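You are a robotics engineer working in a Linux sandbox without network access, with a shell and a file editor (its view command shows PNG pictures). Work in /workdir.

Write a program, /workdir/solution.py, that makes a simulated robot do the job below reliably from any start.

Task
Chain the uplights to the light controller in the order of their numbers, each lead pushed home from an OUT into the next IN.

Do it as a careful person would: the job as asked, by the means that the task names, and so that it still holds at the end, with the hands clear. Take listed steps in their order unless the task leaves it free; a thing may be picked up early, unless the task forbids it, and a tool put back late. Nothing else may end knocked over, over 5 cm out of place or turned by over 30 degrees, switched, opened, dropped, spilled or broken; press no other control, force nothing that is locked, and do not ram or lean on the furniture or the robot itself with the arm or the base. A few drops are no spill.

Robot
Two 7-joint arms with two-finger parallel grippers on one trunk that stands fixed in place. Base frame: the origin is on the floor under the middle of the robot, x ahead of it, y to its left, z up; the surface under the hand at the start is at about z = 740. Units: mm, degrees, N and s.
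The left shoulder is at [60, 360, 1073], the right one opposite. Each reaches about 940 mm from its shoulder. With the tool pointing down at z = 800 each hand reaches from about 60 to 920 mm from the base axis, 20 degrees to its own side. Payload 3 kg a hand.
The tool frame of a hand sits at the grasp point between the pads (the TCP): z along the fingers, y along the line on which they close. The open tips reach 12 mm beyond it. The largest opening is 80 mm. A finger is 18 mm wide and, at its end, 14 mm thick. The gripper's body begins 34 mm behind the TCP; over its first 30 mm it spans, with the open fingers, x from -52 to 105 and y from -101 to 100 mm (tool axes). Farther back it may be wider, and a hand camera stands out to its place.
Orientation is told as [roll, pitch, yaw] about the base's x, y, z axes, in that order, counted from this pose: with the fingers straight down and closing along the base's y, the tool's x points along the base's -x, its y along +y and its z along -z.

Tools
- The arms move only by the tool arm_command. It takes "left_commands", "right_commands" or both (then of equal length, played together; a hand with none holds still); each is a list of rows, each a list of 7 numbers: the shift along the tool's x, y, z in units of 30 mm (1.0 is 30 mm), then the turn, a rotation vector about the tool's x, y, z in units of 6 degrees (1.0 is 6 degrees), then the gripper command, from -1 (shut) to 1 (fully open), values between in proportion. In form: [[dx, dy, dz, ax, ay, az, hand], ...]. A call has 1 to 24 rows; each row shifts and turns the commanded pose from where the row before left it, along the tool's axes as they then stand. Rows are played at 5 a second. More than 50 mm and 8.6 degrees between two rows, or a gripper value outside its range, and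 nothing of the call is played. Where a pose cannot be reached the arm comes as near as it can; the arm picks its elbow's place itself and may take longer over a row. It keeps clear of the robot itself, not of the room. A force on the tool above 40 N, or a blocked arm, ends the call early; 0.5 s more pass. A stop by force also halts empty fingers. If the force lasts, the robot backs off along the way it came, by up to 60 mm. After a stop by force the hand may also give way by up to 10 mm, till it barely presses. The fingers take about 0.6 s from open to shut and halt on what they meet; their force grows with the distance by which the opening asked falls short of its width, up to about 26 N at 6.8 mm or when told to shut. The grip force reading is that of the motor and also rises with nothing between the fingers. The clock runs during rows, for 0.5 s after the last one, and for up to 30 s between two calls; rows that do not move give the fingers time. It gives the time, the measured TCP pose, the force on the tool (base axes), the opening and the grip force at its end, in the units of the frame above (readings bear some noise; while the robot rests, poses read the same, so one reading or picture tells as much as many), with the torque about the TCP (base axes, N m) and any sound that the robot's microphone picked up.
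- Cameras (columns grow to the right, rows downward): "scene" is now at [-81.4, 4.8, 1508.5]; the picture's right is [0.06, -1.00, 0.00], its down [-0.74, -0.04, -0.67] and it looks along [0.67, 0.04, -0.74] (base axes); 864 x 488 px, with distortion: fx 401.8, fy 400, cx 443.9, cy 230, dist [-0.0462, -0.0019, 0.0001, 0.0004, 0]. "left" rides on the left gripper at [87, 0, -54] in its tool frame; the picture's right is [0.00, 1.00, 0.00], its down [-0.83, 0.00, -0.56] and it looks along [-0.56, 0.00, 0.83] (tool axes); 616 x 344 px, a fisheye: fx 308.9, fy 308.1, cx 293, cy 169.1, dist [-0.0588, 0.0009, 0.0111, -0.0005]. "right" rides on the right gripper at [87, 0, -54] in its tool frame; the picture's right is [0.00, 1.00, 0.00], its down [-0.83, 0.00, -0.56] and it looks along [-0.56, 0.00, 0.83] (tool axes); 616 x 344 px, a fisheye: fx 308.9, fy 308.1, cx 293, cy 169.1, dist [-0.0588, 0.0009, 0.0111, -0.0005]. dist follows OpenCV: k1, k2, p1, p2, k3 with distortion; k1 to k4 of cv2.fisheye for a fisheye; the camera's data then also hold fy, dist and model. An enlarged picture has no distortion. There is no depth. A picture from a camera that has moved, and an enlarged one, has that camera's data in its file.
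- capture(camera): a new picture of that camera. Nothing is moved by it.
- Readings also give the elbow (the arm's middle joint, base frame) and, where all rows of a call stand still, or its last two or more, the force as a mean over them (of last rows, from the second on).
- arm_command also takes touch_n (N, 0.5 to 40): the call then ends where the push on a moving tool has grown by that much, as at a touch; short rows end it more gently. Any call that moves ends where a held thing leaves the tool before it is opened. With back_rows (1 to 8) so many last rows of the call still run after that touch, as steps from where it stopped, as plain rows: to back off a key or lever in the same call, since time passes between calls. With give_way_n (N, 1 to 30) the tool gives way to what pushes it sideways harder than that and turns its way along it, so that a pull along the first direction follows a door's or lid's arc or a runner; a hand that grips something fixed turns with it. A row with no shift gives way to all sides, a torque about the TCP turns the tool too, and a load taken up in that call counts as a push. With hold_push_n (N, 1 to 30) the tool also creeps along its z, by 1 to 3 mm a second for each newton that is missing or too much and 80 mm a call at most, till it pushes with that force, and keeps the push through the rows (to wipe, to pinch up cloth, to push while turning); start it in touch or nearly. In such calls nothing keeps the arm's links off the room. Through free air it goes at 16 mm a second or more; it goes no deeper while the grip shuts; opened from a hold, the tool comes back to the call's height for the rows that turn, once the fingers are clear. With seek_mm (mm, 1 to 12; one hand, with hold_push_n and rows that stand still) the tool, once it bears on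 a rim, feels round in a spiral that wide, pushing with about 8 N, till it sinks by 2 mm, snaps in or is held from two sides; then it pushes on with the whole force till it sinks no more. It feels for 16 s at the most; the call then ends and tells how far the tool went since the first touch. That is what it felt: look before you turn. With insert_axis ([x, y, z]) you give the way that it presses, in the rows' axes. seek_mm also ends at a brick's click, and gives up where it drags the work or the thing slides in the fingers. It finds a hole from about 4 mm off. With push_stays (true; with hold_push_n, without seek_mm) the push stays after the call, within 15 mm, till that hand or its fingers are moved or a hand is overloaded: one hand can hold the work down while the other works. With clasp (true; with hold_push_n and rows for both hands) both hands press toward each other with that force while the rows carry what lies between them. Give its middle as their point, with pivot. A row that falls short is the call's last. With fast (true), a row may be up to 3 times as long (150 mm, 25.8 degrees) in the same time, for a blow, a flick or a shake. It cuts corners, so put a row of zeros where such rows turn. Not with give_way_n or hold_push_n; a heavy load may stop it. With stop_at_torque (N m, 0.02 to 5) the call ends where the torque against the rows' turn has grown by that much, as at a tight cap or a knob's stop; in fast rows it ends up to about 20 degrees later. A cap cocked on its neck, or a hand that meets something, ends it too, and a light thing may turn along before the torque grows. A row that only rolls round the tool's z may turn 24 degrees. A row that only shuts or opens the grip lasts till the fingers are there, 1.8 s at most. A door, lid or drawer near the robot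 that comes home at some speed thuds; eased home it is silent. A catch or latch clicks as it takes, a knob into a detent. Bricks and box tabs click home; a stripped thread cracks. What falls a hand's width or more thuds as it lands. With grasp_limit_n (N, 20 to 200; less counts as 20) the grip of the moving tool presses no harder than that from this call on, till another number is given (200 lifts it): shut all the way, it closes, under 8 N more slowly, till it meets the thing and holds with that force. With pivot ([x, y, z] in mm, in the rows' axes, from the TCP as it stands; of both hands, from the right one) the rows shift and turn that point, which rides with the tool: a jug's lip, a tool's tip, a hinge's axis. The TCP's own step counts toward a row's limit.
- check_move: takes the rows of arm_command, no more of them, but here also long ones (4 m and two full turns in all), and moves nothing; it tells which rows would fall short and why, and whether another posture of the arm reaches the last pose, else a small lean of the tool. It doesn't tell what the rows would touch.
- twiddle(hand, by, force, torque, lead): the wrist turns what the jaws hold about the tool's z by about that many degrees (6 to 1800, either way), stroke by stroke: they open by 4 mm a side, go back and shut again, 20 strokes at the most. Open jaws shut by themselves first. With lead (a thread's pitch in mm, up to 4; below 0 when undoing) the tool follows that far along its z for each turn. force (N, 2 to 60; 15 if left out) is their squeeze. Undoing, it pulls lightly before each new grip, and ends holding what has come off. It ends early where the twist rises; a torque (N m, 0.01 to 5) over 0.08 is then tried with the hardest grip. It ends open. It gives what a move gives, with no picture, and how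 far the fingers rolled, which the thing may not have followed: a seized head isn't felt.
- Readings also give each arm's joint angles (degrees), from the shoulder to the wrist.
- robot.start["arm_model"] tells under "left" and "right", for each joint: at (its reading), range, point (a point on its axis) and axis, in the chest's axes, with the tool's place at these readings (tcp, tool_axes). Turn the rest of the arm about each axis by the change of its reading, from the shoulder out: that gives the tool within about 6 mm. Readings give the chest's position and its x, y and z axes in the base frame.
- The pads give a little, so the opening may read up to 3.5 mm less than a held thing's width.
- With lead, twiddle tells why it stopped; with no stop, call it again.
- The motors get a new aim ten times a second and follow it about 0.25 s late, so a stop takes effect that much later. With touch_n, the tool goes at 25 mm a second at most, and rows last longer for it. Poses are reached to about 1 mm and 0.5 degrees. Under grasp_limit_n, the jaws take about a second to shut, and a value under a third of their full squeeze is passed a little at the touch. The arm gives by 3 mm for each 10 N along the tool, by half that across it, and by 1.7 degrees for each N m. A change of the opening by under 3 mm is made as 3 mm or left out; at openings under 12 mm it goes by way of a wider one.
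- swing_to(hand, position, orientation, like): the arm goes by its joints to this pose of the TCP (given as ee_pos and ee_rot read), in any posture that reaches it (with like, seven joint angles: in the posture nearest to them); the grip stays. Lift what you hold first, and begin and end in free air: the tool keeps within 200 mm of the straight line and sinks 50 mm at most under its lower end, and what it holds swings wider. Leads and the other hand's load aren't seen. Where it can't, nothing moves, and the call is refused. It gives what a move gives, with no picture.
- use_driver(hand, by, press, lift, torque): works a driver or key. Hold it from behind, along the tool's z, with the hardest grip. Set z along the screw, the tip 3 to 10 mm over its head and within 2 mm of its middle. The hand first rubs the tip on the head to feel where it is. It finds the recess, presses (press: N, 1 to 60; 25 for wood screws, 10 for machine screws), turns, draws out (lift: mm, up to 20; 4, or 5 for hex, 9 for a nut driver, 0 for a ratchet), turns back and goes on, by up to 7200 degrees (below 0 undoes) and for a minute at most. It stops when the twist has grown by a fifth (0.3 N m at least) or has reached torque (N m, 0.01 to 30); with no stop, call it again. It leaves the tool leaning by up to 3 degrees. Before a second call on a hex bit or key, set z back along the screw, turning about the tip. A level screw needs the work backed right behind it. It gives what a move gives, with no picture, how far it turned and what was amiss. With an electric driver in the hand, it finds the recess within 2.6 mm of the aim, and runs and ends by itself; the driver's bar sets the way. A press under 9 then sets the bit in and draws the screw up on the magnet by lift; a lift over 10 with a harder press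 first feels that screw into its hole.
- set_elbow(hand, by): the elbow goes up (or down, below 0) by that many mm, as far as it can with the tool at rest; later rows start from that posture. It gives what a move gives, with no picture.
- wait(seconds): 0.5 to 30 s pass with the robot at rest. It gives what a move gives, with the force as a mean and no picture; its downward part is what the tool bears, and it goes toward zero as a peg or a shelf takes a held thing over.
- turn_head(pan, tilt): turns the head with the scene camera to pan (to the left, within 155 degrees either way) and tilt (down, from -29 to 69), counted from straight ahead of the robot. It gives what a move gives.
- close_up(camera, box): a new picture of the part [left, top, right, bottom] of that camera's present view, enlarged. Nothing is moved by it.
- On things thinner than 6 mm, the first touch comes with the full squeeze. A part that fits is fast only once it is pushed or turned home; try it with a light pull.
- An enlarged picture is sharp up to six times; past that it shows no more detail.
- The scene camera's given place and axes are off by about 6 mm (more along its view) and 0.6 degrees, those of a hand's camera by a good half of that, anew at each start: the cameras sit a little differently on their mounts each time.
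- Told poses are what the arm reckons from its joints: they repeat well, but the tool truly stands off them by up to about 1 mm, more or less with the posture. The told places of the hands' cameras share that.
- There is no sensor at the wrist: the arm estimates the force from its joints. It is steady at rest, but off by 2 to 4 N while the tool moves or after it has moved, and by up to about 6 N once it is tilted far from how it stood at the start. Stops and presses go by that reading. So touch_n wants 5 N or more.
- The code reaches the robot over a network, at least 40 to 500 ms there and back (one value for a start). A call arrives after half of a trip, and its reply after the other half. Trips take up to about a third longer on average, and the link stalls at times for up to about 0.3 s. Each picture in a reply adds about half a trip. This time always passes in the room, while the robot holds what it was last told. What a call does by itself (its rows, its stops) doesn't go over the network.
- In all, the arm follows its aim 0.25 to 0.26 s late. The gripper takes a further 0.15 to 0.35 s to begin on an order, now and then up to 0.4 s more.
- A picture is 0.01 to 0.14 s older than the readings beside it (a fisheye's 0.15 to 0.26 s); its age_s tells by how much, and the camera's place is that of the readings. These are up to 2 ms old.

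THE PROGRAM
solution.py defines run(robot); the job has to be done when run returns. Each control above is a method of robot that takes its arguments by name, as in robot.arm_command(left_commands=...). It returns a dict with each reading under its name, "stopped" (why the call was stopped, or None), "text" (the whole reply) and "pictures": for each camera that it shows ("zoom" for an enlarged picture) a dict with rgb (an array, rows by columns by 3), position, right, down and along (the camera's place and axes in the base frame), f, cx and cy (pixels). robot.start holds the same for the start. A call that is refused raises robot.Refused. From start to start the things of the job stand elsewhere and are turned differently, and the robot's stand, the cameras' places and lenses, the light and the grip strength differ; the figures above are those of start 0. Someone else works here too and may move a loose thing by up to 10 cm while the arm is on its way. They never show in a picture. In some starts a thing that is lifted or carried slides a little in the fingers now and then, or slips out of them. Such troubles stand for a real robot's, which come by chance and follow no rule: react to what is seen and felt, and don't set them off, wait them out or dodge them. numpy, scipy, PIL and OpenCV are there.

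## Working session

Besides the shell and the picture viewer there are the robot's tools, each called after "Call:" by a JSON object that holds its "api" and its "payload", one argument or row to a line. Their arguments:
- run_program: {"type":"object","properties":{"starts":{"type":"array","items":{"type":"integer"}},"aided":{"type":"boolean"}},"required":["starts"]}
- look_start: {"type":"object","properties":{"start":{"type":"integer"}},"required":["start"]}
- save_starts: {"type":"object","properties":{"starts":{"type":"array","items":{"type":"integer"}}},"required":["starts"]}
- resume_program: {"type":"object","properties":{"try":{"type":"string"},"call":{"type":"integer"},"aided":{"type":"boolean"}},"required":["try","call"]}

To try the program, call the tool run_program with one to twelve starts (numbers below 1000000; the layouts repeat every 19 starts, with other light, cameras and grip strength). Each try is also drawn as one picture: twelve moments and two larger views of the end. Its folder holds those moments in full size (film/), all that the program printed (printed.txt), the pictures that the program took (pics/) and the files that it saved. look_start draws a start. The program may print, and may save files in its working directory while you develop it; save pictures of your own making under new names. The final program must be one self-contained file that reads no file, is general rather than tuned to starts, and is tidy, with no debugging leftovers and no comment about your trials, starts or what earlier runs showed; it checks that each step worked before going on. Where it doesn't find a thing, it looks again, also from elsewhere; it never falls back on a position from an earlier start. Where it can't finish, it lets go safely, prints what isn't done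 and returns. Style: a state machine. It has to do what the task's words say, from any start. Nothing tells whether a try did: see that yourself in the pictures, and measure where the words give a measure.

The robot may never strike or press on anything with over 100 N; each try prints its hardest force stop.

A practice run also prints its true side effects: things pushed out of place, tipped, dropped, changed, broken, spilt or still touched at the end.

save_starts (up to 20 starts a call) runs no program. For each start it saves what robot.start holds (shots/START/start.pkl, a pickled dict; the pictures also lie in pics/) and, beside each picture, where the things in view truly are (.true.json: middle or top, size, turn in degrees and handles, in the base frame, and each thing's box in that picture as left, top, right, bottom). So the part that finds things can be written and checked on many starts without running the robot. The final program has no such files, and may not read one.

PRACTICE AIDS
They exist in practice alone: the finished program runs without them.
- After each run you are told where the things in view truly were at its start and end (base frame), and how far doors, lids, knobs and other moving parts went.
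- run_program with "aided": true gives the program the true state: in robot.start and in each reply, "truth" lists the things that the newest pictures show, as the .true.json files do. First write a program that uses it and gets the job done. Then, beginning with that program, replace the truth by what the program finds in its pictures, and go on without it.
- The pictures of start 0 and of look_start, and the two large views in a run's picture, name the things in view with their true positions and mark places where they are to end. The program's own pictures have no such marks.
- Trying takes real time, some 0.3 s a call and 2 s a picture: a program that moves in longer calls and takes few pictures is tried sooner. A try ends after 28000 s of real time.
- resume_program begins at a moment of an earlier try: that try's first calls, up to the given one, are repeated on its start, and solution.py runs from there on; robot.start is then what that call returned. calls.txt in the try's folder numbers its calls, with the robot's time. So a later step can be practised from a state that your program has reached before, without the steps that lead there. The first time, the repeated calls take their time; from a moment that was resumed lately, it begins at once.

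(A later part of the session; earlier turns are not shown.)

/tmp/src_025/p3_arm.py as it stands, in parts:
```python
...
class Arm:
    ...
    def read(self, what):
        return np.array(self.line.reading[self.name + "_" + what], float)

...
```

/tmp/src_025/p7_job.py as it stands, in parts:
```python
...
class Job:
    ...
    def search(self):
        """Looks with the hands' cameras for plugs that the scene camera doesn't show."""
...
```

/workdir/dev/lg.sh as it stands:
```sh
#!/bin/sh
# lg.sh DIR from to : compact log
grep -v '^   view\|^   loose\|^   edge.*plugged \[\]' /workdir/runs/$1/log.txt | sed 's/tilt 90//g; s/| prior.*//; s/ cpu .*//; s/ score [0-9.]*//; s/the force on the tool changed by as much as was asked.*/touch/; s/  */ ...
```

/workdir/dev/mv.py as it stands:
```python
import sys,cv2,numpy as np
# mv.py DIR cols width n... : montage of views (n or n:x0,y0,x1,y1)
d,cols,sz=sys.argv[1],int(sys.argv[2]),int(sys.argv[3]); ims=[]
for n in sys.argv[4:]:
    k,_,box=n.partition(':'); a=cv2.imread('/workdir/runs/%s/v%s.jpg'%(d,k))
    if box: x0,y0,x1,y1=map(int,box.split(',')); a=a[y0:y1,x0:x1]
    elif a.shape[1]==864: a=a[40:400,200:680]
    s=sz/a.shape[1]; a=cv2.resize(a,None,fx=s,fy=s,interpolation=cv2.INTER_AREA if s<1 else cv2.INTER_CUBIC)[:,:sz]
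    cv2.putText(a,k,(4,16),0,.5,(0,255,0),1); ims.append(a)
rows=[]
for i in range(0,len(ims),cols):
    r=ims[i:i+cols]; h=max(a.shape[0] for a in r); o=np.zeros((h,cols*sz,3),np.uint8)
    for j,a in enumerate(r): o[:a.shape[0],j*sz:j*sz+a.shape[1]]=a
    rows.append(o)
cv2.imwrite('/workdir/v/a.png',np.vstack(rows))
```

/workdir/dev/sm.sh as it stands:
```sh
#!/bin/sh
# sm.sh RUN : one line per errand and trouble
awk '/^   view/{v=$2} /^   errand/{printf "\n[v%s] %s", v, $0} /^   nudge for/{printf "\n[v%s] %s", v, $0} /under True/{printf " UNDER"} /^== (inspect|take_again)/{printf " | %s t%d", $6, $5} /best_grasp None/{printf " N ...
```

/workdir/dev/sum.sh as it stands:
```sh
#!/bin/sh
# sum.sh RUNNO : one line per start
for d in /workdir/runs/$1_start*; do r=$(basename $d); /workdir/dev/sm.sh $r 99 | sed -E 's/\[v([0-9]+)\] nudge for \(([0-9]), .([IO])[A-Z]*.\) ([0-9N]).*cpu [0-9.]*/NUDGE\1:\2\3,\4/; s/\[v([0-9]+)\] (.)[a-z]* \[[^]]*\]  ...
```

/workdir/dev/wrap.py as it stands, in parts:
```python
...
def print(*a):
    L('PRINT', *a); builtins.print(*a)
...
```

Call:
{"api": "run_program", "payload": {
  "starts": [24,38,39,40,41,42,44,45,46,47,49,72]
}}

```text
start 24: the program ran to its end; ended at 556 s after 254 calls; force stops 0; side effects: none; picture: runs/025_start24/film.png
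truly, at the start (base frame, mm): red lead middle [453.0, 202.0, 743.0]; red plug middle [510.0, 356.0, 747.0], turned -60.0 degrees; red plug middle [615.0, 175.0, 747.0], turned -60.0 degrees; blue lead middle [451.0, -59.0, 743.0]; blue plug middle [548.0, 80.0, 747.0], turned -68.0 degrees; blue plug middle [594.0, -112.0, 747.0], turned -68.0 degrees; yellow lead middle [493.0, -252.0, 743.0]; yellow plug middle [642.0, -185.0, 747.0], turned -104.0 degrees; yellow plug middle [590.0, -386.0, 747.0], turned -106.0 degrees; uplight middle [749.0, -299.0, 819.0], turned -89.0 degrees; uplight middle [770.0, 35.0, 819.0], turned -88.0 degrees; light controller middle [801.0, 236.0, 785.0], turned -86.0 degrees; uplight middle [811.0, -126.0, 819.0], turned -101.0 degrees
truly, at the end (base frame, mm): red lead middle [618.0, 55.0, 773.0]; red plug middle [726.0, 187.0, 790.0], turned -87.0 degrees; red plug middle [748.0, -82.0, 790.0], turned -101.0 degrees; blue lead middle [597.0, -53.0, 764.0]; blue plug middle [710.0, 47.0, 790.0], turned -76.0 degrees; blue plug middle [736.0, -143.0, 790.0], turned -101.0 degrees; yellow lead middle [584.0, -146.0, 766.0]; yellow plug middle [725.0, -13.0, 790.0], turned -76.0 degrees; yellow plug middle [678.0, -269.0, 790.0], turned -89.0 degrees

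start 38: the program ran to its end; ended at 585 s after 246 calls; force stops 0; side effects: none; picture: runs/025_start38/film.png
truly, at the start (base frame, mm): red lead middle [510.0, 377.0, 743.0]; red plug middle [670.0, 415.0, 747.0], turned -116.0 degrees; red plug middle [577.0, 227.0, 747.0], turned -116.0 degrees; blue lead middle [432.0, -5.0, 743.0]; blue plug middle [507.0, 141.0, 747.0], turned -67.0 degrees; blue plug middle [589.0, -52.0, 747.0], turned -67.0 degrees; yellow lead middle [487.0, -342.0, 743.0]; yellow plug middle [567.0, -198.0, 747.0], turned -69.0 degrees; yellow plug middle [644.0, -393.0, 747.0], turned -69.0 degrees; uplight middle [691.0, -236.0, 819.0], turned -84.0 degrees; uplight middle [718.0, -78.0, 819.0], turned -96.0 degrees; uplight middle [713.0, 92.0, 819.0], turned -83.0 degrees; light controller middle [732.0, 290.0, 785.0], turned -90.0 degrees
truly, at the end (base frame, mm): red lead middle [540.0, 107.0, 772.0]; red plug middle [655.0, 245.0, 790.0], turned -90.0 degrees; red plug middle [651.0, -40.0, 790.0], turned -96.0 degrees; blue lead middle [519.0, 5.0, 763.0]; blue plug middle [640.0, 115.0, 790.0], turned -83.0 degrees; blue plug middle [646.0, -102.0, 790.0], turned -95.0 degrees; yellow lead middle [517.0, -84.0, 768.0]; yellow plug middle [647.0, 53.0, 790.0], turned -83.0 degrees; yellow plug middle [618.0, -212.0, 790.0], turned -85.0 degrees

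start 39: the program ran to its end; ended at 425 s after 191 calls; force stops 0; side effects: none; picture: runs/025_start39/film.png
truly, at the start (base frame, mm): red lead middle [599.0, 282.0, 743.0]; red plug middle [753.0, 338.0, 747.0], turned -110.0 degrees; red plug middle [682.0, 140.0, 747.0], turned -110.0 degrees; blue lead middle [495.0, -200.0, 743.0]; blue plug middle [622.0, -95.0, 747.0], turned -90.0 degrees; blue plug middle [622.0, -305.0, 747.0], turned -90.0 degrees; yellow lead middle [410.0, -218.0, 738.0]; yellow plug middle [560.0, -153.0, 748.0], turned -106.0 degrees; yellow plug middle [501.0, -352.0, 747.0], turned -105.0 degrees; uplight middle [803.0, 9.0, 819.0], turned -82.0 degrees; light controller middle [807.0, 195.0, 785.0], turned -89.0 degrees
truly, at the end (base frame, mm): red lead middle [567.0, 77.0, 756.0]; red plug middle [730.0, 149.0, 790.0], turned -89.0 degrees; red plug middle [643.0, 25.0, 748.0], turned -58.0 degrees; blue lead middle [578.0, -104.0, 754.0]; blue plug middle [729.0, 30.0, 790.0], turned -82.0 degrees; blue plug middle [622.0, -306.0, 748.0], turned -138.0 degrees; yellow lead middle [385.0, -309.0, 726.0]; yellow plug middle [535.0, -272.0, 748.0], turned -105.0 degrees; yellow plug middle [485.0, -383.0, 748.0], turned -86.0 degrees
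Setback in inspect: the red plug can't be taken
Setback in inspect: the red plug can't be taken
Setback in inspect: the red plug can't be taken
Setback in inspect: the red plug can't be taken
Setback in inspect: the red plug can't be taken
Not done: no plug is home in the IN of uplight 1.
Not done: no plug is home in the OUT of uplight 1.
Not done: no plug is home in the OUT of uplight 2.
Not done: no plug is home in the IN of uplight 3.

start 40: the program ran to its end; ended at 559 s after 255 calls; force stops 0; side effects: none; picture: runs/025_start40/film.png
truly, at the start (base frame, mm): red lead middle [490.0, 171.0, 744.0]; red plug middle [641.0, 233.0, 747.0], turned -108.0 degrees; red plug middle [579.0, 33.0, 748.0], turned -107.0 degrees; blue lead middle [525.0, -13.0, 743.0]; blue plug middle [638.0, 107.0, 747.0], turned -83.0 degrees; blue plug middle [664.0, -101.0, 747.0], turned -83.0 degrees; yellow lead middle [536.0, -282.0, 743.0]; yellow plug middle [667.0, -183.0, 747.0], turned -92.0 degrees; yellow plug middle [658.0, -392.0, 747.0], turned -92.0 degrees; uplight middle [727.0, -275.0, 819.0], turned -92.0 degrees; uplight middle [821.0, 43.0, 819.0], turned -93.0 degrees
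truly, at the end (base frame, mm): red lead middle [653.0, 49.0, 769.0]; red plug middle [776.0, 184.0, 790.0], turned -84.0 degrees; red plug middle [765.0, -85.0, 790.0], turned -95.0 degrees; blue lead middle [636.0, -30.0, 764.0]; blue plug middle [753.0, 77.0, 790.0], turned -93.0 degrees; blue plug middle [761.0, -147.0, 790.0], turned -95.0 degrees; yellow lead middle [606.0, -126.0, 768.0]; yellow plug middle [749.0, 15.0, 790.0], turned -93.0 degrees; yellow plug middle [669.0, -268.0, 790.0], turned -75.0 degrees

start 41: the program ran to its end; ended at 539 s after 231 calls; force stops 0; side effects: none; picture: runs/025_start41/film.png
truly, at the start (base frame, mm): red lead middle [544.0, 144.0, 744.0]; red plug middle [671.0, 248.0, 747.0], turned -90.0 degrees; red plug middle [670.0, 38.0, 747.0], turned -91.0 degrees; blue lead middle [536.0, 4.0, 743.0]; blue plug middle [670.0, 100.0, 747.0], turned -94.0 degrees; blue plug middle [655.0, -109.0, 747.0], turned -94.0 degrees; yellow lead middle [532.0, -330.0, 743.0]; yellow plug middle [626.0, -194.0, 747.0], turned -74.0 degrees; yellow plug middle [682.0, -397.0, 747.0], turned -74.0 degrees; light controller middle [849.0, 228.0, 785.0], turned -83.0 degrees; uplight middle [809.0, -287.0, 819.0], turned -105.0 degrees; uplight middle [829.0, 36.0, 819.0], turned -100.0 degrees
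truly, at the end (base frame, mm): red lead middle [648.0, 50.0, 767.0]; red plug middle [778.0, 175.0, 790.0], turned -83.0 degrees; red plug middle [756.0, -82.0, 790.0], turned -98.0 degrees; blue lead middle [636.0, -16.0, 763.0]; blue plug middle [765.0, 78.0, 790.0], turned -100.0 degrees; blue plug middle [747.0, -144.0, 790.0], turned -98.0 degrees; yellow lead middle [636.0, -89.0, 767.0]; yellow plug middle [754.0, 17.0, 790.0], turned -100.0 degrees; yellow plug middle [749.0, -239.0, 790.0], turned -105.0 degrees

start 42: the program ran to its end; ended at 727 s after 292 calls; force stops 0; side effects: none; picture: runs/025_start42/film.png
truly, at the start (base frame, mm): red lead middle [477.0, 185.0, 743.0]; red plug middle [564.0, 324.0, 747.0], turned -72.0 degrees; red plug middle [630.0, 125.0, 747.0], turned -72.0 degrees; blue lead middle [476.0, -170.0, 744.0]; blue plug middle [614.0, -79.0, 747.0], turned -96.0 degrees; blue plug middle [591.0, -289.0, 748.0], turned -96.0 degrees; yellow lead middle [530.0, -351.0, 743.0]; yellow plug middle [683.0, -289.0, 747.0], turned -108.0 degrees; yellow plug middle [619.0, -489.0, 747.0], turned -108.0 degrees; light controller middle [786.0, 178.0, 785.0], turned -94.0 degrees; uplight middle [807.0, -1.0, 819.0], turned -87.0 degrees
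truly, at the end (base frame, mm): red lead middle [593.0, 30.0, 765.0]; red plug middle [706.0, 138.0, 790.0], turned -94.0 degrees; red plug middle [719.0, -104.0, 790.0], turned -105.0 degrees; blue lead middle [593.0, -50.0, 762.0]; blue plug middle [735.0, 27.0, 790.0], turned -87.0 degrees; blue plug middle [701.0, -163.0, 790.0], turned -105.0 degrees; yellow lead middle [640.0, -177.0, 779.0]; yellow plug middle [781.0, -298.0, 790.0], turned 87.0 degrees; yellow plug middle [738.0, -35.0, 790.0], turned -87.0 degrees

start 44: the program ran to its end; ended at 505 s after 243 calls; force stops 0; side effects: none; picture: runs/025_start44/film.png
truly, at the start (base frame, mm): red lead middle [403.0, 395.0, 737.0]; red plug middle [539.0, 485.0, 747.0], turned -96.0 degrees; red plug middle [516.0, 278.0, 747.0], turned -96.0 degrees; blue lead middle [470.0, 40.0, 744.0]; blue plug middle [590.0, 142.0, 747.0], turned -89.0 degrees; blue plug middle [605.0, -57.0, 747.0], turned -89.0 degrees; yellow lead middle [499.0, -52.0, 743.0]; yellow plug middle [597.0, 80.0, 747.0], turned -77.0 degrees; yellow plug middle [648.0, -124.0, 747.0], turned -78.0 degrees; uplight middle [832.0, -142.0, 819.0], turned -113.0 degrees; uplight middle [774.0, 40.0, 819.0], turned -83.0 degrees; uplight middle [756.0, 198.0, 819.0], turned -91.0 degrees
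truly, at the end (base frame, mm): red lead middle [595.0, 186.0, 773.0]; red plug middle [724.0, 320.0, 790.0], turned -83.0 degrees; red plug middle [701.0, 62.0, 790.0], turned -83.0 degrees; blue lead middle [579.0, 108.0, 763.0]; blue plug middle [687.0, 231.0, 790.0], turned -91.0 degrees; blue plug middle [708.0, 1.0, 790.0], turned -83.0 degrees; yellow lead middle [626.0, 26.0, 763.0]; yellow plug middle [685.0, 169.0, 790.0], turned -91.0 degrees; yellow plug middle [781.0, -112.0, 790.0], turned -97.0 degrees

start 45: the program ran to its end; ended at 492 s after 218 calls; force stops 0; side effects: none; picture: runs/025_start45/film.png
truly, at the start (base frame, mm): red lead middle [361.0, 252.0, 739.0]; red plug middle [478.0, 366.0, 747.0], turned -85.0 degrees; red plug middle [495.0, 159.0, 747.0], turned -85.0 degrees; blue lead middle [469.0, 36.0, 743.0]; blue plug middle [595.0, 142.0, 747.0], turned -90.0 degrees; blue plug middle [596.0, -68.0, 747.0], turned -90.0 degrees; yellow lead middle [552.0, -280.0, 743.0]; yellow plug middle [706.0, -222.0, 747.0], turned -109.0 degrees; yellow plug middle [638.0, -420.0, 747.0], turned -109.0 degrees; uplight middle [719.0, 93.0, 819.0], turned -82.0 degrees; light controller middle [736.0, 287.0, 785.0], turned -87.0 degrees; uplight middle [718.0, -60.0, 819.0], turned -91.0 degrees; uplight middle [830.0, -214.0, 819.0], turned -82.0 degrees
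truly, at the end (base frame, mm): red lead middle [538.0, 105.0, 770.0]; red plug middle [661.0, 237.0, 790.0], turned -87.0 degrees; red plug middle [648.0, -27.0, 790.0], turned -91.0 degrees; blue lead middle [523.0, 8.0, 762.0]; blue plug middle [645.0, 114.0, 790.0], turned -82.0 degrees; blue plug middle [648.0, -89.0, 790.0], turned -91.0 degrees; yellow lead middle [590.0, -101.0, 780.0]; yellow plug middle [757.0, -194.0, 790.0], turned 98.0 degrees; yellow plug middle [654.0, 52.0, 790.0], turned -82.0 degrees

start 46: the program ran to its end; ended at 509 s after 244 calls; force stops 0; side effects: none; picture: runs/025_start46/film.png
truly, at the start (base frame, mm): red lead middle [498.0, 282.0, 744.0]; red plug middle [566.0, 431.0, 747.0], turned -63.0 degrees; red plug middle [657.0, 248.0, 748.0], turned -65.0 degrees; blue lead middle [545.0, 111.0, 743.0]; blue plug middle [692.0, 189.0, 747.0], turned -102.0 degrees; blue plug middle [647.0, -16.0, 747.0], turned -102.0 degrees; yellow lead middle [514.0, -220.0, 743.0]; yellow plug middle [605.0, -83.0, 747.0], turned -73.0 degrees; yellow plug middle [665.0, -284.0, 747.0], turned -73.0 degrees; uplight middle [839.0, -196.0, 819.0], turned -107.0 degrees; uplight middle [821.0, -12.0, 819.0], turned -98.0 degrees
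truly, at the end (base frame, mm): red lead middle [644.0, 172.0, 768.0]; red plug middle [762.0, 314.0, 790.0], turned -82.0 degrees; red plug middle [755.0, 28.0, 790.0], turned -98.0 degrees; blue lead middle [636.0, 88.0, 763.0]; blue plug middle [769.0, 189.0, 790.0], turned -92.0 degrees; blue plug middle [747.0, -34.0, 790.0], turned -98.0 degrees; yellow lead middle [655.0, -2.0, 771.0]; yellow plug middle [767.0, 127.0, 790.0], turned -93.0 degrees; yellow plug middle [780.0, -146.0, 790.0], turned -106.0 degrees

start 47: the program ran to its end; ended at 501 s after 238 calls; force stops 0; side effects: none; picture: runs/025_start47/film.png
truly, at the start (base frame, mm): red lead middle [453.0, 321.0, 743.0]; red plug middle [594.0, 405.0, 747.0], turned -99.0 degrees; red plug middle [562.0, 198.0, 747.0], turned -99.0 degrees; blue lead middle [426.0, -5.0, 743.0]; blue plug middle [535.0, 117.0, 747.0], turned -82.0 degrees; blue plug middle [566.0, -90.0, 747.0], turned -81.0 degrees; yellow lead middle [440.0, -256.0, 743.0]; yellow plug middle [583.0, -174.0, 747.0], turned -100.0 degrees; yellow plug middle [547.0, -381.0, 747.0], turned -100.0 degrees; uplight middle [706.0, -220.0, 819.0], turned -90.0 degrees; uplight middle [719.0, 101.0, 819.0], turned -90.0 degrees; uplight middle [741.0, -48.0, 819.0], turned -95.0 degrees; light controller middle [740.0, 290.0, 785.0], turned -91.0 degrees
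truly, at the end (base frame, mm): red lead middle [550.0, 122.0, 770.0]; red plug middle [662.0, 247.0, 790.0], turned -91.0 degrees; red plug middle [675.0, -10.0, 790.0], turned -95.0 degrees; blue lead middle [535.0, 32.0, 763.0]; blue plug middle [649.0, 132.0, 790.0], turned -90.0 degrees; blue plug middle [669.0, -72.0, 790.0], turned -95.0 degrees; yellow lead middle [526.0, -59.0, 767.0]; yellow plug middle [650.0, 70.0, 790.0], turned -90.0 degrees; yellow plug middle [636.0, -190.0, 790.0], turned -90.0 degrees

start 49: the program ran to its end; ended at 591 s after 254 calls; force stops 0; side effects: none; picture: runs/025_start49/film.png
truly, at the start (base frame, mm): red lead middle [465.0, 207.0, 741.0]; red plug middle [609.0, 285.0, 747.0], turned -101.0 degrees; red plug middle [570.0, 81.0, 748.0], turned -102.0 degrees; blue lead middle [534.0, 74.0, 743.0]; blue plug middle [673.0, 163.0, 747.0], turned -97.0 degrees; blue plug middle [647.0, -46.0, 747.0], turned -97.0 degrees; yellow lead middle [639.0, -363.0, 743.0]; yellow plug middle [725.0, -223.0, 747.0], turned -71.0 degrees; yellow plug middle [793.0, -422.0, 747.0], turned -71.0 degrees; light controller middle [831.0, 284.0, 785.0], turned -87.0 degrees; uplight middle [842.0, 93.0, 819.0], turned -85.0 degrees; uplight middle [838.0, -69.0, 819.0], turned -105.0 degrees; uplight middle [895.0, -238.0, 819.0], turned -100.0 degrees
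truly, at the end (base frame, mm): red lead middle [648.0, 112.0, 768.0]; red plug middle [756.0, 235.0, 790.0], turned -87.0 degrees; red plug middle [779.0, -22.0, 790.0], turned -104.0 degrees; blue lead middle [642.0, 28.0, 762.0]; blue plug middle [770.0, 118.0, 790.0], turned -85.0 degrees; blue plug middle [763.0, -82.0, 790.0], turned -104.0 degrees; yellow lead middle [684.0, -73.0, 776.0]; yellow plug middle [832.0, -196.0, 790.0], turned 80.0 degrees; yellow plug middle [776.0, 56.0, 790.0], turned -85.0 degrees

start 72: the program ran to its end; ended at 597 s after 280 calls; force stops 0; side effects: none; picture: runs/025_start72/film.png
truly, at the start (base frame, mm): red lead middle [518.0, 258.0, 743.0]; red plug middle [596.0, 403.0, 747.0], turned -68.0 degrees; red plug middle [674.0, 208.0, 747.0], turned -68.0 degrees; blue lead middle [509.0, 17.0, 743.0]; blue plug middle [638.0, 113.0, 747.0], turned -94.0 degrees; blue plug middle [632.0, -103.0, 747.0], turned -98.0 degrees; yellow lead middle [564.0, -188.0, 744.0]; yellow plug middle [630.0, -28.0, 747.0], turned -59.0 degrees; yellow plug middle [720.0, -228.0, 747.0], turned -61.0 degrees; uplight middle [814.0, -65.0, 819.0], turned -87.0 degrees; uplight middle [885.0, -258.0, 819.0], turned -115.0 degrees
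truly, at the end (base frame, mm): red lead middle [637.0, 108.0, 764.0]; red plug middle [753.0, 232.0, 790.0], turned -94.0 degrees; red plug middle [750.0, -28.0, 790.0], turned -93.0 degrees; blue lead middle [650.0, 34.0, 763.0]; blue plug middle [792.0, 128.0, 790.0], turned -95.0 degrees; blue plug middle [748.0, -90.0, 790.0], turned -93.0 degrees; yellow lead middle [695.0, -69.0, 780.0]; yellow plug middle [786.0, 66.0, 790.0], turned -95.0 degrees; yellow plug middle [834.0, -220.0, 790.0], turned -103.0 degrees
```

```bash
cd /workdir; dev/sum.sh 025; dev/lg.sh 025_start39 | tail -75
```

```text
24: ; NUDGE12:1I,2; NUDGE14:1I,2; 17y>2O aside r SHIFT; 20b>2I l*; 24r>0O l*; 28r>1I r SHED*; 32b>1O r*; 36y>3I r*; 40y>2O r*; real 1305.43; 
38: ; 12b>2I l*; 16b>1O aside r SHIFT; 19r>0O l*; 23r>1I l NG SHIFT; 26r>1I r*; 30b>1O r*; 34y>3I r*; 38y>2O r SHED*; real 1275.64; 
39: ; 13y>2O aside r SHIFT; 17b>2I l*; 22y>2O aside r SHIFT; 25r>0O l*; 29r>1I r NG SHIFT SHED; 32r>1I r NG NOGRASP; ! inspect: the red plug can't be taken; 36r>1I r NG NOGRASP; ! inspect: the red plug can't be taken; 40r>1I r NG NOGRASP; ! inspect: the red plug can't be taken; 44r>1I r NG NOGRASP; ! inspect: the red plug can't be taken; 48r>1I r NG NOGRASP; ! inspect: the red plug can't be taken; Not done: no plug is home in the IN of uplight 1.; Not done: no plug is home in the OUT of uplight 1.; Not done: no plug is home in the OUT of uplight 2.; Not done: no plug is home in the IN of uplight 3.; real 1070.92; 
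40: ; NUDGE12:1O,3; 14r>1I aside l SHIFT; 17b>2I l*; 21b>1O aside r SHIFT; 24r>0O l*; 28r>1I r*; 32b>1O r*; 36y>3I r*; 40y>2O r*; real 1310.67; 
41: ; 12b>2I l*; 16r>0O l*; 20r>1I r*; 24b>1O r*; 28y>3I r*; 32y>2O l NG SHIFT SHED; 35y>2O l SHED*; real 1268.87; 
42: ; 13b>2I l*; NUDGE17:2O,1; 20y>2O aside r SHIFT; 24y>2O aside r SHIFT; 28r>0O l*; 33r>1I r SHED*; 38b>1O r NG SHIFT; 41b>1O r*; 45y>2O r*; 49y>3I r NG SHIFT; 52y>3I r*; real 1645.80; 
44: ; NUDGE12:3I,3; NUDGE14:3I,3; 17b>2I l*; 22y>2O l*; 27r>0O l*; 32r>1I l SHED*; 37b>1O r*; 41y>3I r*; real 1242.19; 
45: ; 12b>2I l*; 16r>0O l*; 20r>1I r*; 24b>1O r*; 28y>2O r*; 32y>3I r NG SHIFT; 35y>3I r*; real 1175.72; 
46: ; 12b>2I l*; 16r>0O l*; 20r>1I l NG SHIFT; 23r>1I l*; 27b>1O r*; 31y>3I r*; 35y>2O r NG SHIFT SHED; 38y>2O l*; real 1268.61; 
47: ; 12b>2I l*; 16r>0O l* REFUSED; 20r>1I l NG SHIFT; 23r>1I r*; 27b>1O r*; 31y>3I r*; 35y>2O r*; real 1289.02; 
49: ; 12r>1I aside l SHIFT; 15b>2I l*; 19r>0O l*; 23r>1I l*; 27b>1O r*; 31y>2O r*; 35y>3I r NG SHIFT; 38y>3I r*; real 1406.11; 
72: ; NUDGE12:2O,1; NUDGE14:3I,3; 17y>2O aside r SHIFT; 20b>2I l*; 24r>0O l*; 28r>1I l NG SHIFT SHED; 31r>1I l*; 35b>1O r*; 39y>2O l REFUSED*; 43y>3I r*; real 1453.44; 
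PRINT Setback in inspect: the red plug can't be taken
== recover #158 t 344.30 right (1, 'IN') red J [77, 53, -68, 78, 47, 91, -12] op 23.80
== let_go #158 t 344.30 right (1, 'IN') red J [77, 53, -68, 78, 47, 91, -12] op 23.80
== survey #158 t 344.30
 swing right [ 380.0 -340.0 1200.0] J [1, -43, 2, 139, 1, 85, 2] off [0] dt 4.10
 devices 0:[736, 194] 1.0 () 1:[728, -138] -19.5 () 2:[741, 1] 7.8 () 3:[739, -338] -3.1 ()
 edge [412.1 -64.7 740.2] wall -677.74 plugged [((0, 'OUT'), 'red', 0.75, 1.2), ((2, 'IN'), 'blue', 0.85, 1.6)]
== plan #163 t 349.60
 errand red [653.2 30.4] 22.50 (1, 'IN') [[999], [206], [130, 28]]
 roll_and_twist 25.50 12.00 9.34 clear 12.23
 posture R 27.31 1
== inspect #163 t 349.60 right (1, 'IN') red J [1, -43, 2, 138, 1, 85, 2] op 23.80
 swing right [ 619.9 16.6 1010.0] J [77, 54, -68, 77, 47, 91, -12] off [4] dt 13.40
 fit_plug [622.9 11.5 747.3] -147.70 share 0.75 moved [ 3.0 2.0 -0.0] pitch -0.00 dyaw 2.30 
 best_grasp None [(False, 0, -25), (False, 0, -32), (False, 0, -20), (False, 0, -34), (False, 0, -26)]
 best_grasp None [(False, 0, 1), (False, 0, -22), (True, 0, 10), (True, 0, 14), (False, 0, 5)]
PRINT Setback in inspect: the red plug can't be taken
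== recover #166 t 364.00 right (1, 'IN') red J [77, 54, -68, 77, 47, 91, -12] op 23.80
== let_go #166 t 364.00 right (1, 'IN') red J [77, 54, -68, 77, 47, 91, -12] op 23.80
== survey #166 t 364.00
 swing right [ 380.0 -340.0 1200.0] J [1, -44, 2, 139, 1, 85, 2] off [0] dt 4.10
 devices 0:[733, 192] 1.0 () 1:[726, -139] -19.4 () 2:[739, 0] 8.0 () 3:[736, -338] -2.8 ()
 edge [413.7 -65.6 740.1] wall -677.86 plugged [((0, 'OUT'), 'red', 0.75, 0.8), ((2, 'IN'), 'blue', 0.86, 1.2)]
== plan #171 t 369.60
 errand red [650.9 28.3] 22.50 (1, 'IN') [[999], [206], [131, 31]]
 roll_and_twist 25.50 12.00 9.34 clear 12.14
 posture R 26.73 1
== inspect #171 t 369.60 right (1, 'IN') red J [1, -44, 2, 139, 1, 85, 2] op 23.80
 swing right [ 617.6 14.5 1010.0] J [77, 53, -68, 78, 46, 90, -13] off [4] dt 12.80
 fit_plug [649.9 28.5 747.3] 32.07 share 0.76 moved [-2.1 -0.6 -0.0] pitch -0.00 dyaw 2.07 
 best_grasp None [(True, 0, 14), (True, 0, 14), (True, 0, 14), (True, 0, 14), (True, 0, 14)]
 best_grasp None [(True, 0, 13), (True, 0, 14), (False, 0, 3), (False, 0, -15), (True, 0, 10)]
PRINT Setback in inspect: the red plug can't be taken
== recover #174 t 383.40 right (1, 'IN') red J [77, 53, -68, 79, 46, 90, -13] op 23.80
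== let_go #174 t 383.40 right (1, 'IN') red J [77, 53, -68, 79, 46, 90, -13] op 23.80
== survey #174 t 383.40
 swing right [ 380.0 -340.0 1200.0] J [1, -44, 2, 139, 1, 85, 2] off [0] dt 4.10
 devices 0:[736, 192] 1.0 () 1:[729, -139] -19.5 () 2:[741, 0] 7.8 () 3:[739, -338] -2.9 ()
 edge [412.3 -65.7 740.1] wall -678.45 plugged [((0, 'OUT'), 'red', 0.76, 1.0), ((2, 'IN'), 'blue', 0.87, 1.2)]
== plan #179 t 388.80
 errand red [653.3 27.7] 22.50 (1, 'IN') [[999], [206], [130, 30]]
 roll_and_twist 25.50 12.00 9.34 clear 12.19
 posture R 26.94 1
== inspect #179 t 388.80 right (1, 'IN') red J [1, -43, 2, 139, 1, 85, 2] op 23.80
 swing right [ 620.1 13.9 1010.0] J [77, 53, -69, 78, 47, 90, -12] off [3] dt 14.20
 fit_plug [650.4 28.5 747.3] 32.43 share 0.81 moved [-2.2 0.0 -0.0] pitch -0.00 dyaw 2.43 
 best_grasp None [(True, 0, 14), (True, 0, 14), (True, 0, 14), (True, 0, 14), (True, 0, 14)]
 best_grasp None [(True, 0, 15), (True, 0, 14), (False, 0, 5), (False, 0, -13), (True, 0, 11)]
PRINT Setback in inspect: the red plug can't be taken
== recover #182 t 404.00 right (1, 'IN') red J [77, 53, -68, 78, 47, 90, -12] op 23.80
== let_go #182 t 404.00 right (1, 'IN') red J [77, 53, -68, 78, 47, 90, -12] op 23.80
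== survey #182 t 404.00
 swing right [ 380.0 -340.0 1200.0] J [1, -44, 2, 139, 1, 85, 2] off [0] dt 4.20
 devices 0:[735, 193] 1.0 () 1:[728, -139] -19.5 () 2:[741, 0] 7.9 () 3:[738, -338] -2.9 ()
 edge [415.5 -73.8 740.1] wall -678.09 plugged [((0, 'OUT'), 'red', 0.75, 1.0), ((2, 'IN'), 'blue', 0.86, 1.3)]
== plan #187 t 409.40
 errand red [651.7 29.9] 30.00 (1, 'IN') [[999], [206], [129, 30]]
 roll_and_twist 25.50 12.00 9.34 clear 12.08
 posture R 26.29 1
== inspect #187 t 409.40 right (1, 'IN') red J [1, -44, 2, 139, 1, 85, 2] op 23.80
 swing right [ 620.6 11.9 1010.0] J [77, 53, -68, 78, 45, 90, -19] off [4] dt 10.10
 fit_plug [649.9 28.7 747.3] 32.60 share 0.75 moved [-2.3 -1.9 -0.0] pitch -0.00 dyaw -4.90 
 best_grasp None [(True, 0, 14), (True, 0, 14), (True, 0, 14), (True, 0, 14), (True, 0, 14)]
 best_grasp None [(True, 0, 14), (True, 0, 14), (False, 0, 5), (False, 0, -13), (True, 0, 11)]
PRINT Setback in inspect: the red plug can't be taken
== recover #190 t 420.50 right (1, 'IN') red J [77, 53, -68, 78, 45, 90, -19] op 23.80
== let_go #190 t 420.50 right (1, 'IN') red J [77, 53, -68, 78, 45, 90, -19] op 23.80
== survey #190 t 420.50
 swing right [ 380.0 -340.0 1200.0] J [1, -43, 2, 138, 1, 85, 2] off [0] dt 4.40
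== report #191 t 424.90
PRINT Not done: no plug is home in the IN of uplight 1.
PRINT Not done: no plug is home in the OUT of uplight 1.
PRINT Not done: no plug is home in the OUT of uplight 2.
PRINT Not done: no plug is home in the IN of uplight 3.
real 1070.92
```

View /workdir/runs/025_start39/film.png

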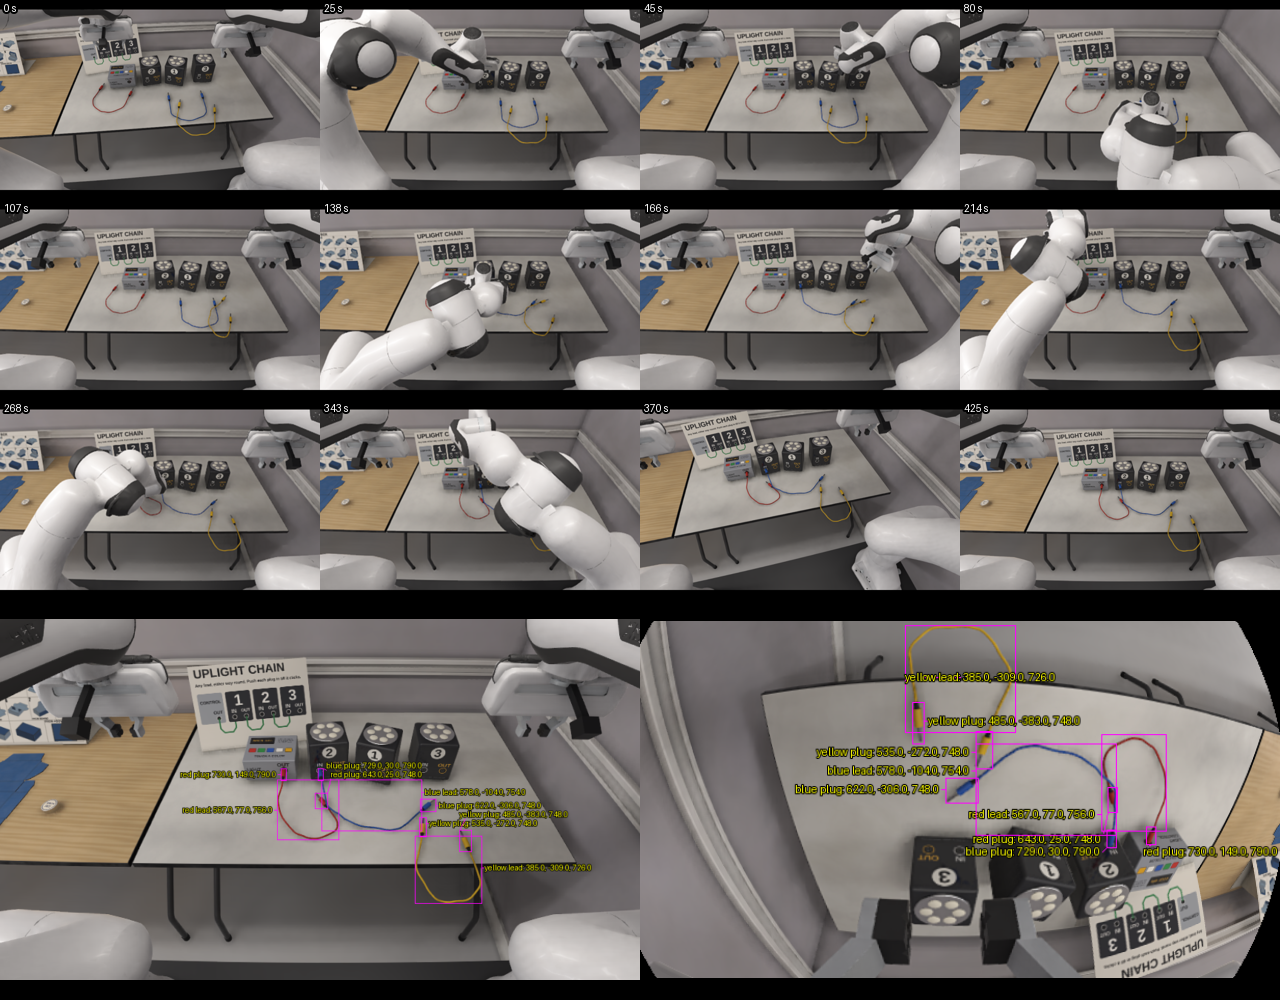

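```bash
cd /workdir && grep -n "errand red" runs/025_start39/log.txt | head -3; grep -v '^   view' runs/025_start39/log.txt | awk '/errand red/{n++} n==2' | cut -c1-230 | head -30; python3 dev/mv.py 025_start39 3 520 28 30 31 33 37 41
```

```text
203:   errand red [760.7 331.8] -22.50 (0, 'OUT')  [[999, 999], [204], [132, 31]]
256:   errand red [679.9 141.8] 60.00 (1, 'IN')  [[999], [204], [131, 28]]
281:   errand red [652.7  28.0] 22.50 (1, 'IN')  [[999], [206], [130, 30]]
   errand red [679.9 141.8] 60.00 (1, 'IN')  [[999], [204], [131, 28]]
   roll_and_twist 25.50 12.00 9.34 clear 12.16
   posture R 25.99 2 cpu 2.76
== inspect #139 t 290.00 right (1, 'IN') red J [1, -43, 2, 139, 1, 85, 2] op 24.00
   swing right [ 636.9   67.3 1010.0] J [80, 60, -74, 75, 57, 84, -49] off [4, 35] dt 16.80
   fit_plug [679.1 141.9 747.3] 64.84 share 0.85 moved [-2.3 -0.4 -0.0] pitch -0.00 dyaw -2.66  | prior 
   best_grasp None [(True, 30, -16), (True, 24, -9), (True, 34, -20), (True, 18, -15), (True, 39, -26)]
   best_grasp [626.2  38.9 747.3] 48.77 0.00 5.00 cost 5.70 gap 0.74 clear 13.10
   free_spot [664.1 -38.1 747.3] -3.35
   shifting True lifting 4 place [548.8 -27.3 753.8]
== take #142 t 307.80 right (1, 'IN') red J [81, 60, -74, 76, 57, 84, -49] op 24.00
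== lay_down #147 t 317.40 right (1, 'IN') red J [89, 66, -68, 105, 70, 64, -54] op 4.00
== let_go #149 t 323.10 right (1, 'IN') red J [95, 73, -65, 110, 81, 62, 11] op 3.70
== survey #151 t 326.90
   swing right [ 380.0 -340.0 1200.0] J [1, -43, 2, 138, 1, 85, 2] off [0] dt 4.10
   devices 0:[736, 193] 1.0 () 1:[728, -139] -19.5 () 2:[741, 0] 7.9 () 3:[738, -338] -2.9 ()
   edge [411.6 -65.3 740.1] wall -678.11 plugged [((0, 'OUT'), 'red', 0.75, 0.9), ((2, 'IN'), 'blue', 0.86, 1.1)]
   loose red [652.7  28.0 747.3] 22.50 0.89 
   loose yellow [ 495.9 -382.1  747.3] 0.00 0.98 
   loose yellow [ 545.4 -274.2  747.3] -15.00 0.95 
   loose blue [ 629.3 -311.4  747.3] -45.00 0.97 
== plan #155 t 332.00
```

View /workdir/v/a.png

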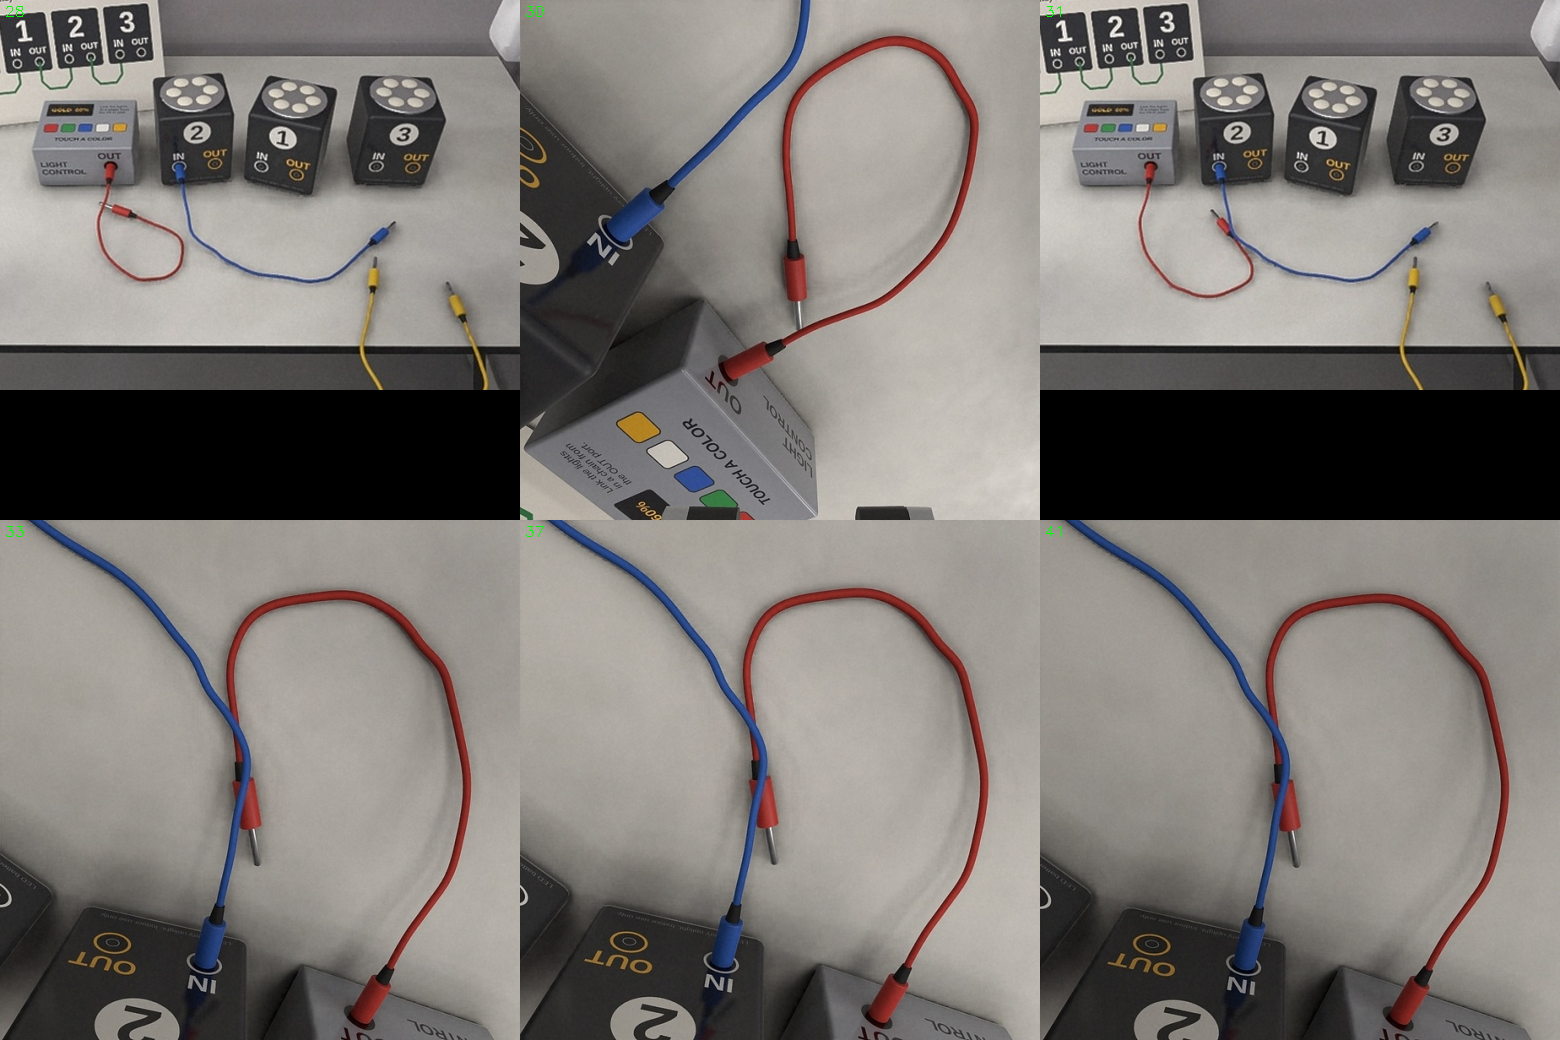

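```bash
cd /workdir && cat > dev/q1.py <<'E'
import re,sys,glob,numpy as np
for d in sorted(glob.glob('runs/%s_start*'%sys.argv[1])):
    L=open(d+'/log.txt').read().split('\n'); out=[]; D=[]; last=''; P=None; cur=None
    cal=False
    for l in L:
        if 'calibrate_head' in l: cal=True
        if l.startswith('   errand') or l.startswith('   nudge'): last=' '.join(re.sub(r'\[.*?\]','',l).split()[1:6])
        if l.startswith('   devices') and cal:
            x=np.array(re.findall(r'\d:\[(-?\d+), (-?\d+)\] (-?[\d.]+)',l),float)
            if D:
                j=x-D[-1]; k=np.hypot(j[:,0],j[:,1])
                for i in range(4):
                    if (k[i]>5 or abs(j[i,2])>2.5) and not last.startswith('for'): out.append('dev%d %s after %s'%(i,j[i].round().tolist(),last))
            D.append(x)
        if l.startswith('   fit_held'):
            m=np.array(re.search(r'moved \[(.*?)\]',l).group(1).split(),float); p=float(re.search(r'pitch (\S+)',l).group(1)); s=float(re.search(r'share (\S+)',l).group(1))
            if np.abs(m).max()>3.5 or abs(p)>5 or s<0.7: out.append('held %s p%.0f s%.2f (%s)'%(m.tolist(),p,s,last))
    gaps=[l for l in L if 'plugged' in l][-1]
    print(d[5:],'gaps',re.findall(r', (-?[\d.]+)\)',gaps),'; '.join(out))
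E
python3 dev/q1.py 025
```

```text
025_start24 gaps ['1.0', '1.8', '0.9', '0.7', '1.7', '1.6'] 
025_start38 gaps ['0.1', '1.0', '0.3', '0.8', '2.4', '1.0'] 
025_start39 gaps ['1.0', '1.3'] 
025_start40 gaps ['1.9', '2.1', '0.1', '0.5', '3.0', '1.8'] 
025_start41 gaps ['-0.3', '0.0', '0.2', '0.2', '1.8', '1.1'] 
025_start42 gaps ['-0.4', '0.4', '0.8', '0.9', '1.7', '1.8'] 
025_start44 gaps ['0.9', '1.0', '1.0', '0.6', '2.0', '1.0'] 
025_start45 gaps ['-0.5', '1.7', '0.5', '0.6', '1.3', '1.3'] 
025_start46 gaps ['-0.6', '1.2', '1.0', '1.0', '1.7', '1.2'] 
025_start47 gaps ['-0.0', '0.7', '0.7', '1.0', '1.9', '1.0'] 
025_start49 gaps ['-0.0', '0.2', '-0.1', '0.5', '1.2', '1.3'] 
025_start72 gaps ['-0.7', '1.1', '0.1', '0.1', '1.4', '1.1'] 
```

View /workdir/runs/025_start42/film.png

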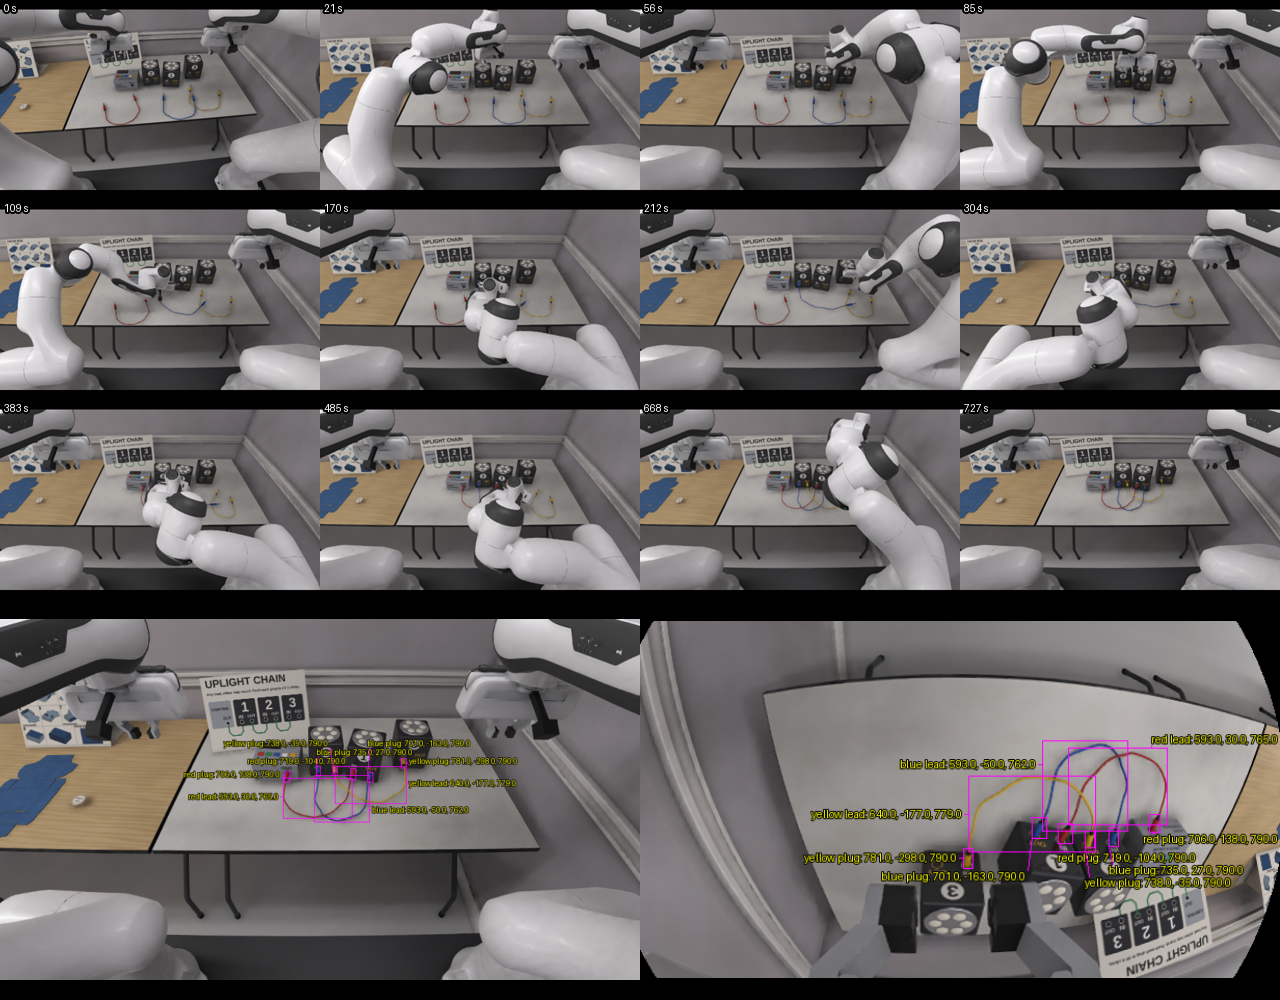

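```bash
cd /workdir && for s in 42 45 49; do grep -h "roll_and_twist" runs/025_start$s/log.txt | tail -1; done; cat dev/ng.py; cat dev/mv.py
```

```text
   roll_and_twist 31.50 12.00 8.70 clear 8.11
   roll_and_twist 34.50 12.00 8.12 clear 4.44
   roll_and_twist 39.00 6.00 5.70 clear 4.58
import re,glob,sys,cv2,numpy as np,pickle
for f in sorted(glob.glob('src/p*.py')): exec(open(f).read())
ims=[]
for d in sorted(glob.glob('runs/%s_start*'%sys.argv[1])):
    L=open(d+'/log.txt').read().split('\n'); v=None
    for i,l in enumerate(L):
        if l.startswith('   view'): v=int(l.split()[1])
        if 'best_grasp None' in l and 'best_grasp' in L[i+1]:
            x=pickle.load(open('%s/v%d.pkl'%(d,v),'rb')); V=View(x['picture'],x['frame'],x['mount'])
            g=np.array(L[i+1].split('[')[1].split(']')[0].split(),float) if 'None' not in L[i+1] else None
            fp=next(k for k in L[i::-1] if 'fit_plug' in k); p=np.array(fp.split('[')[1].split(']')[0].split(),float)
            S=130; grid=level_grid((p[0]-S-50,p[0]+S-50),(p[1]-S,p[1]+S),745.,1.0)[::-1,::-1]
            a=np.uint8(np.clip(V.flat(grid)*V.shows(grid)[...,None],0,255))[:,:,::-1].copy()
            if g is not None: cv2.circle(a,(int(p[1]+S-g[1]),int(p[0]+S-50-g[0])),6,(0,255,0),2)
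            cv2.putText(a,'%s v%d'%(d[5:].replace('_start',' '),v),(3,14),0,.45,(0,255,0),1)
            cv2.putText(a,' '.join('%s/%s'%t for t in re.findall(r'\(\w+, (-?\d+), (-?\d+)\)',l)),(3,254),0,.4,(255,0,255),1)
            ims.append(cv2.resize(a,(260,260)))
C=6; ims+=[ims[0]*0]*(-len(ims)%C); cv2.imwrite('v/a.png',np.vstack([np.hstack(ims[i:i+C]) for i in range(0,len(ims),C)]))
import sys,cv2,numpy as np
# mv.py DIR cols width n... : montage of views (n or n:x0,y0,x1,y1)
d,cols,sz=sys.argv[1],int(sys.argv[2]),int(sys.argv[3]); ims=[]
for n in sys.argv[4:]:
    k,_,box=n.partition(':'); a=cv2.imread('/workdir/runs/%s/v%s.jpg'%(d,k))
    if box: x0,y0,x1,y1=map(int,box.split(',')); a=a[y0:y1,x0:x1]
    elif a.shape[1]==864: a=a[40:400,200:680]
    s=sz/a.shape[1]; a=cv2.resize(a,None,fx=s,fy=s,interpolation=cv2.INTER_AREA if s<1 else cv2.INTER_CUBIC)[:,:sz]
    cv2.putText(a,k,(4,16),0,.5,(0,255,0),1); ims.append(a)
rows=[]
for i in range(0,len(ims),cols):
    r=ims[i:i+cols]; h=max(a.shape[0] for a in r); o=np.zeros((h,cols*sz,3),np.uint8)
    for j,a in enumerate(r): o[:a.shape[0],j*sz:j*sz+a.shape[1]]=a
    rows.append(o)
cv2.imwrite('/workdir/v/a.png',np.vstack(rows))
```

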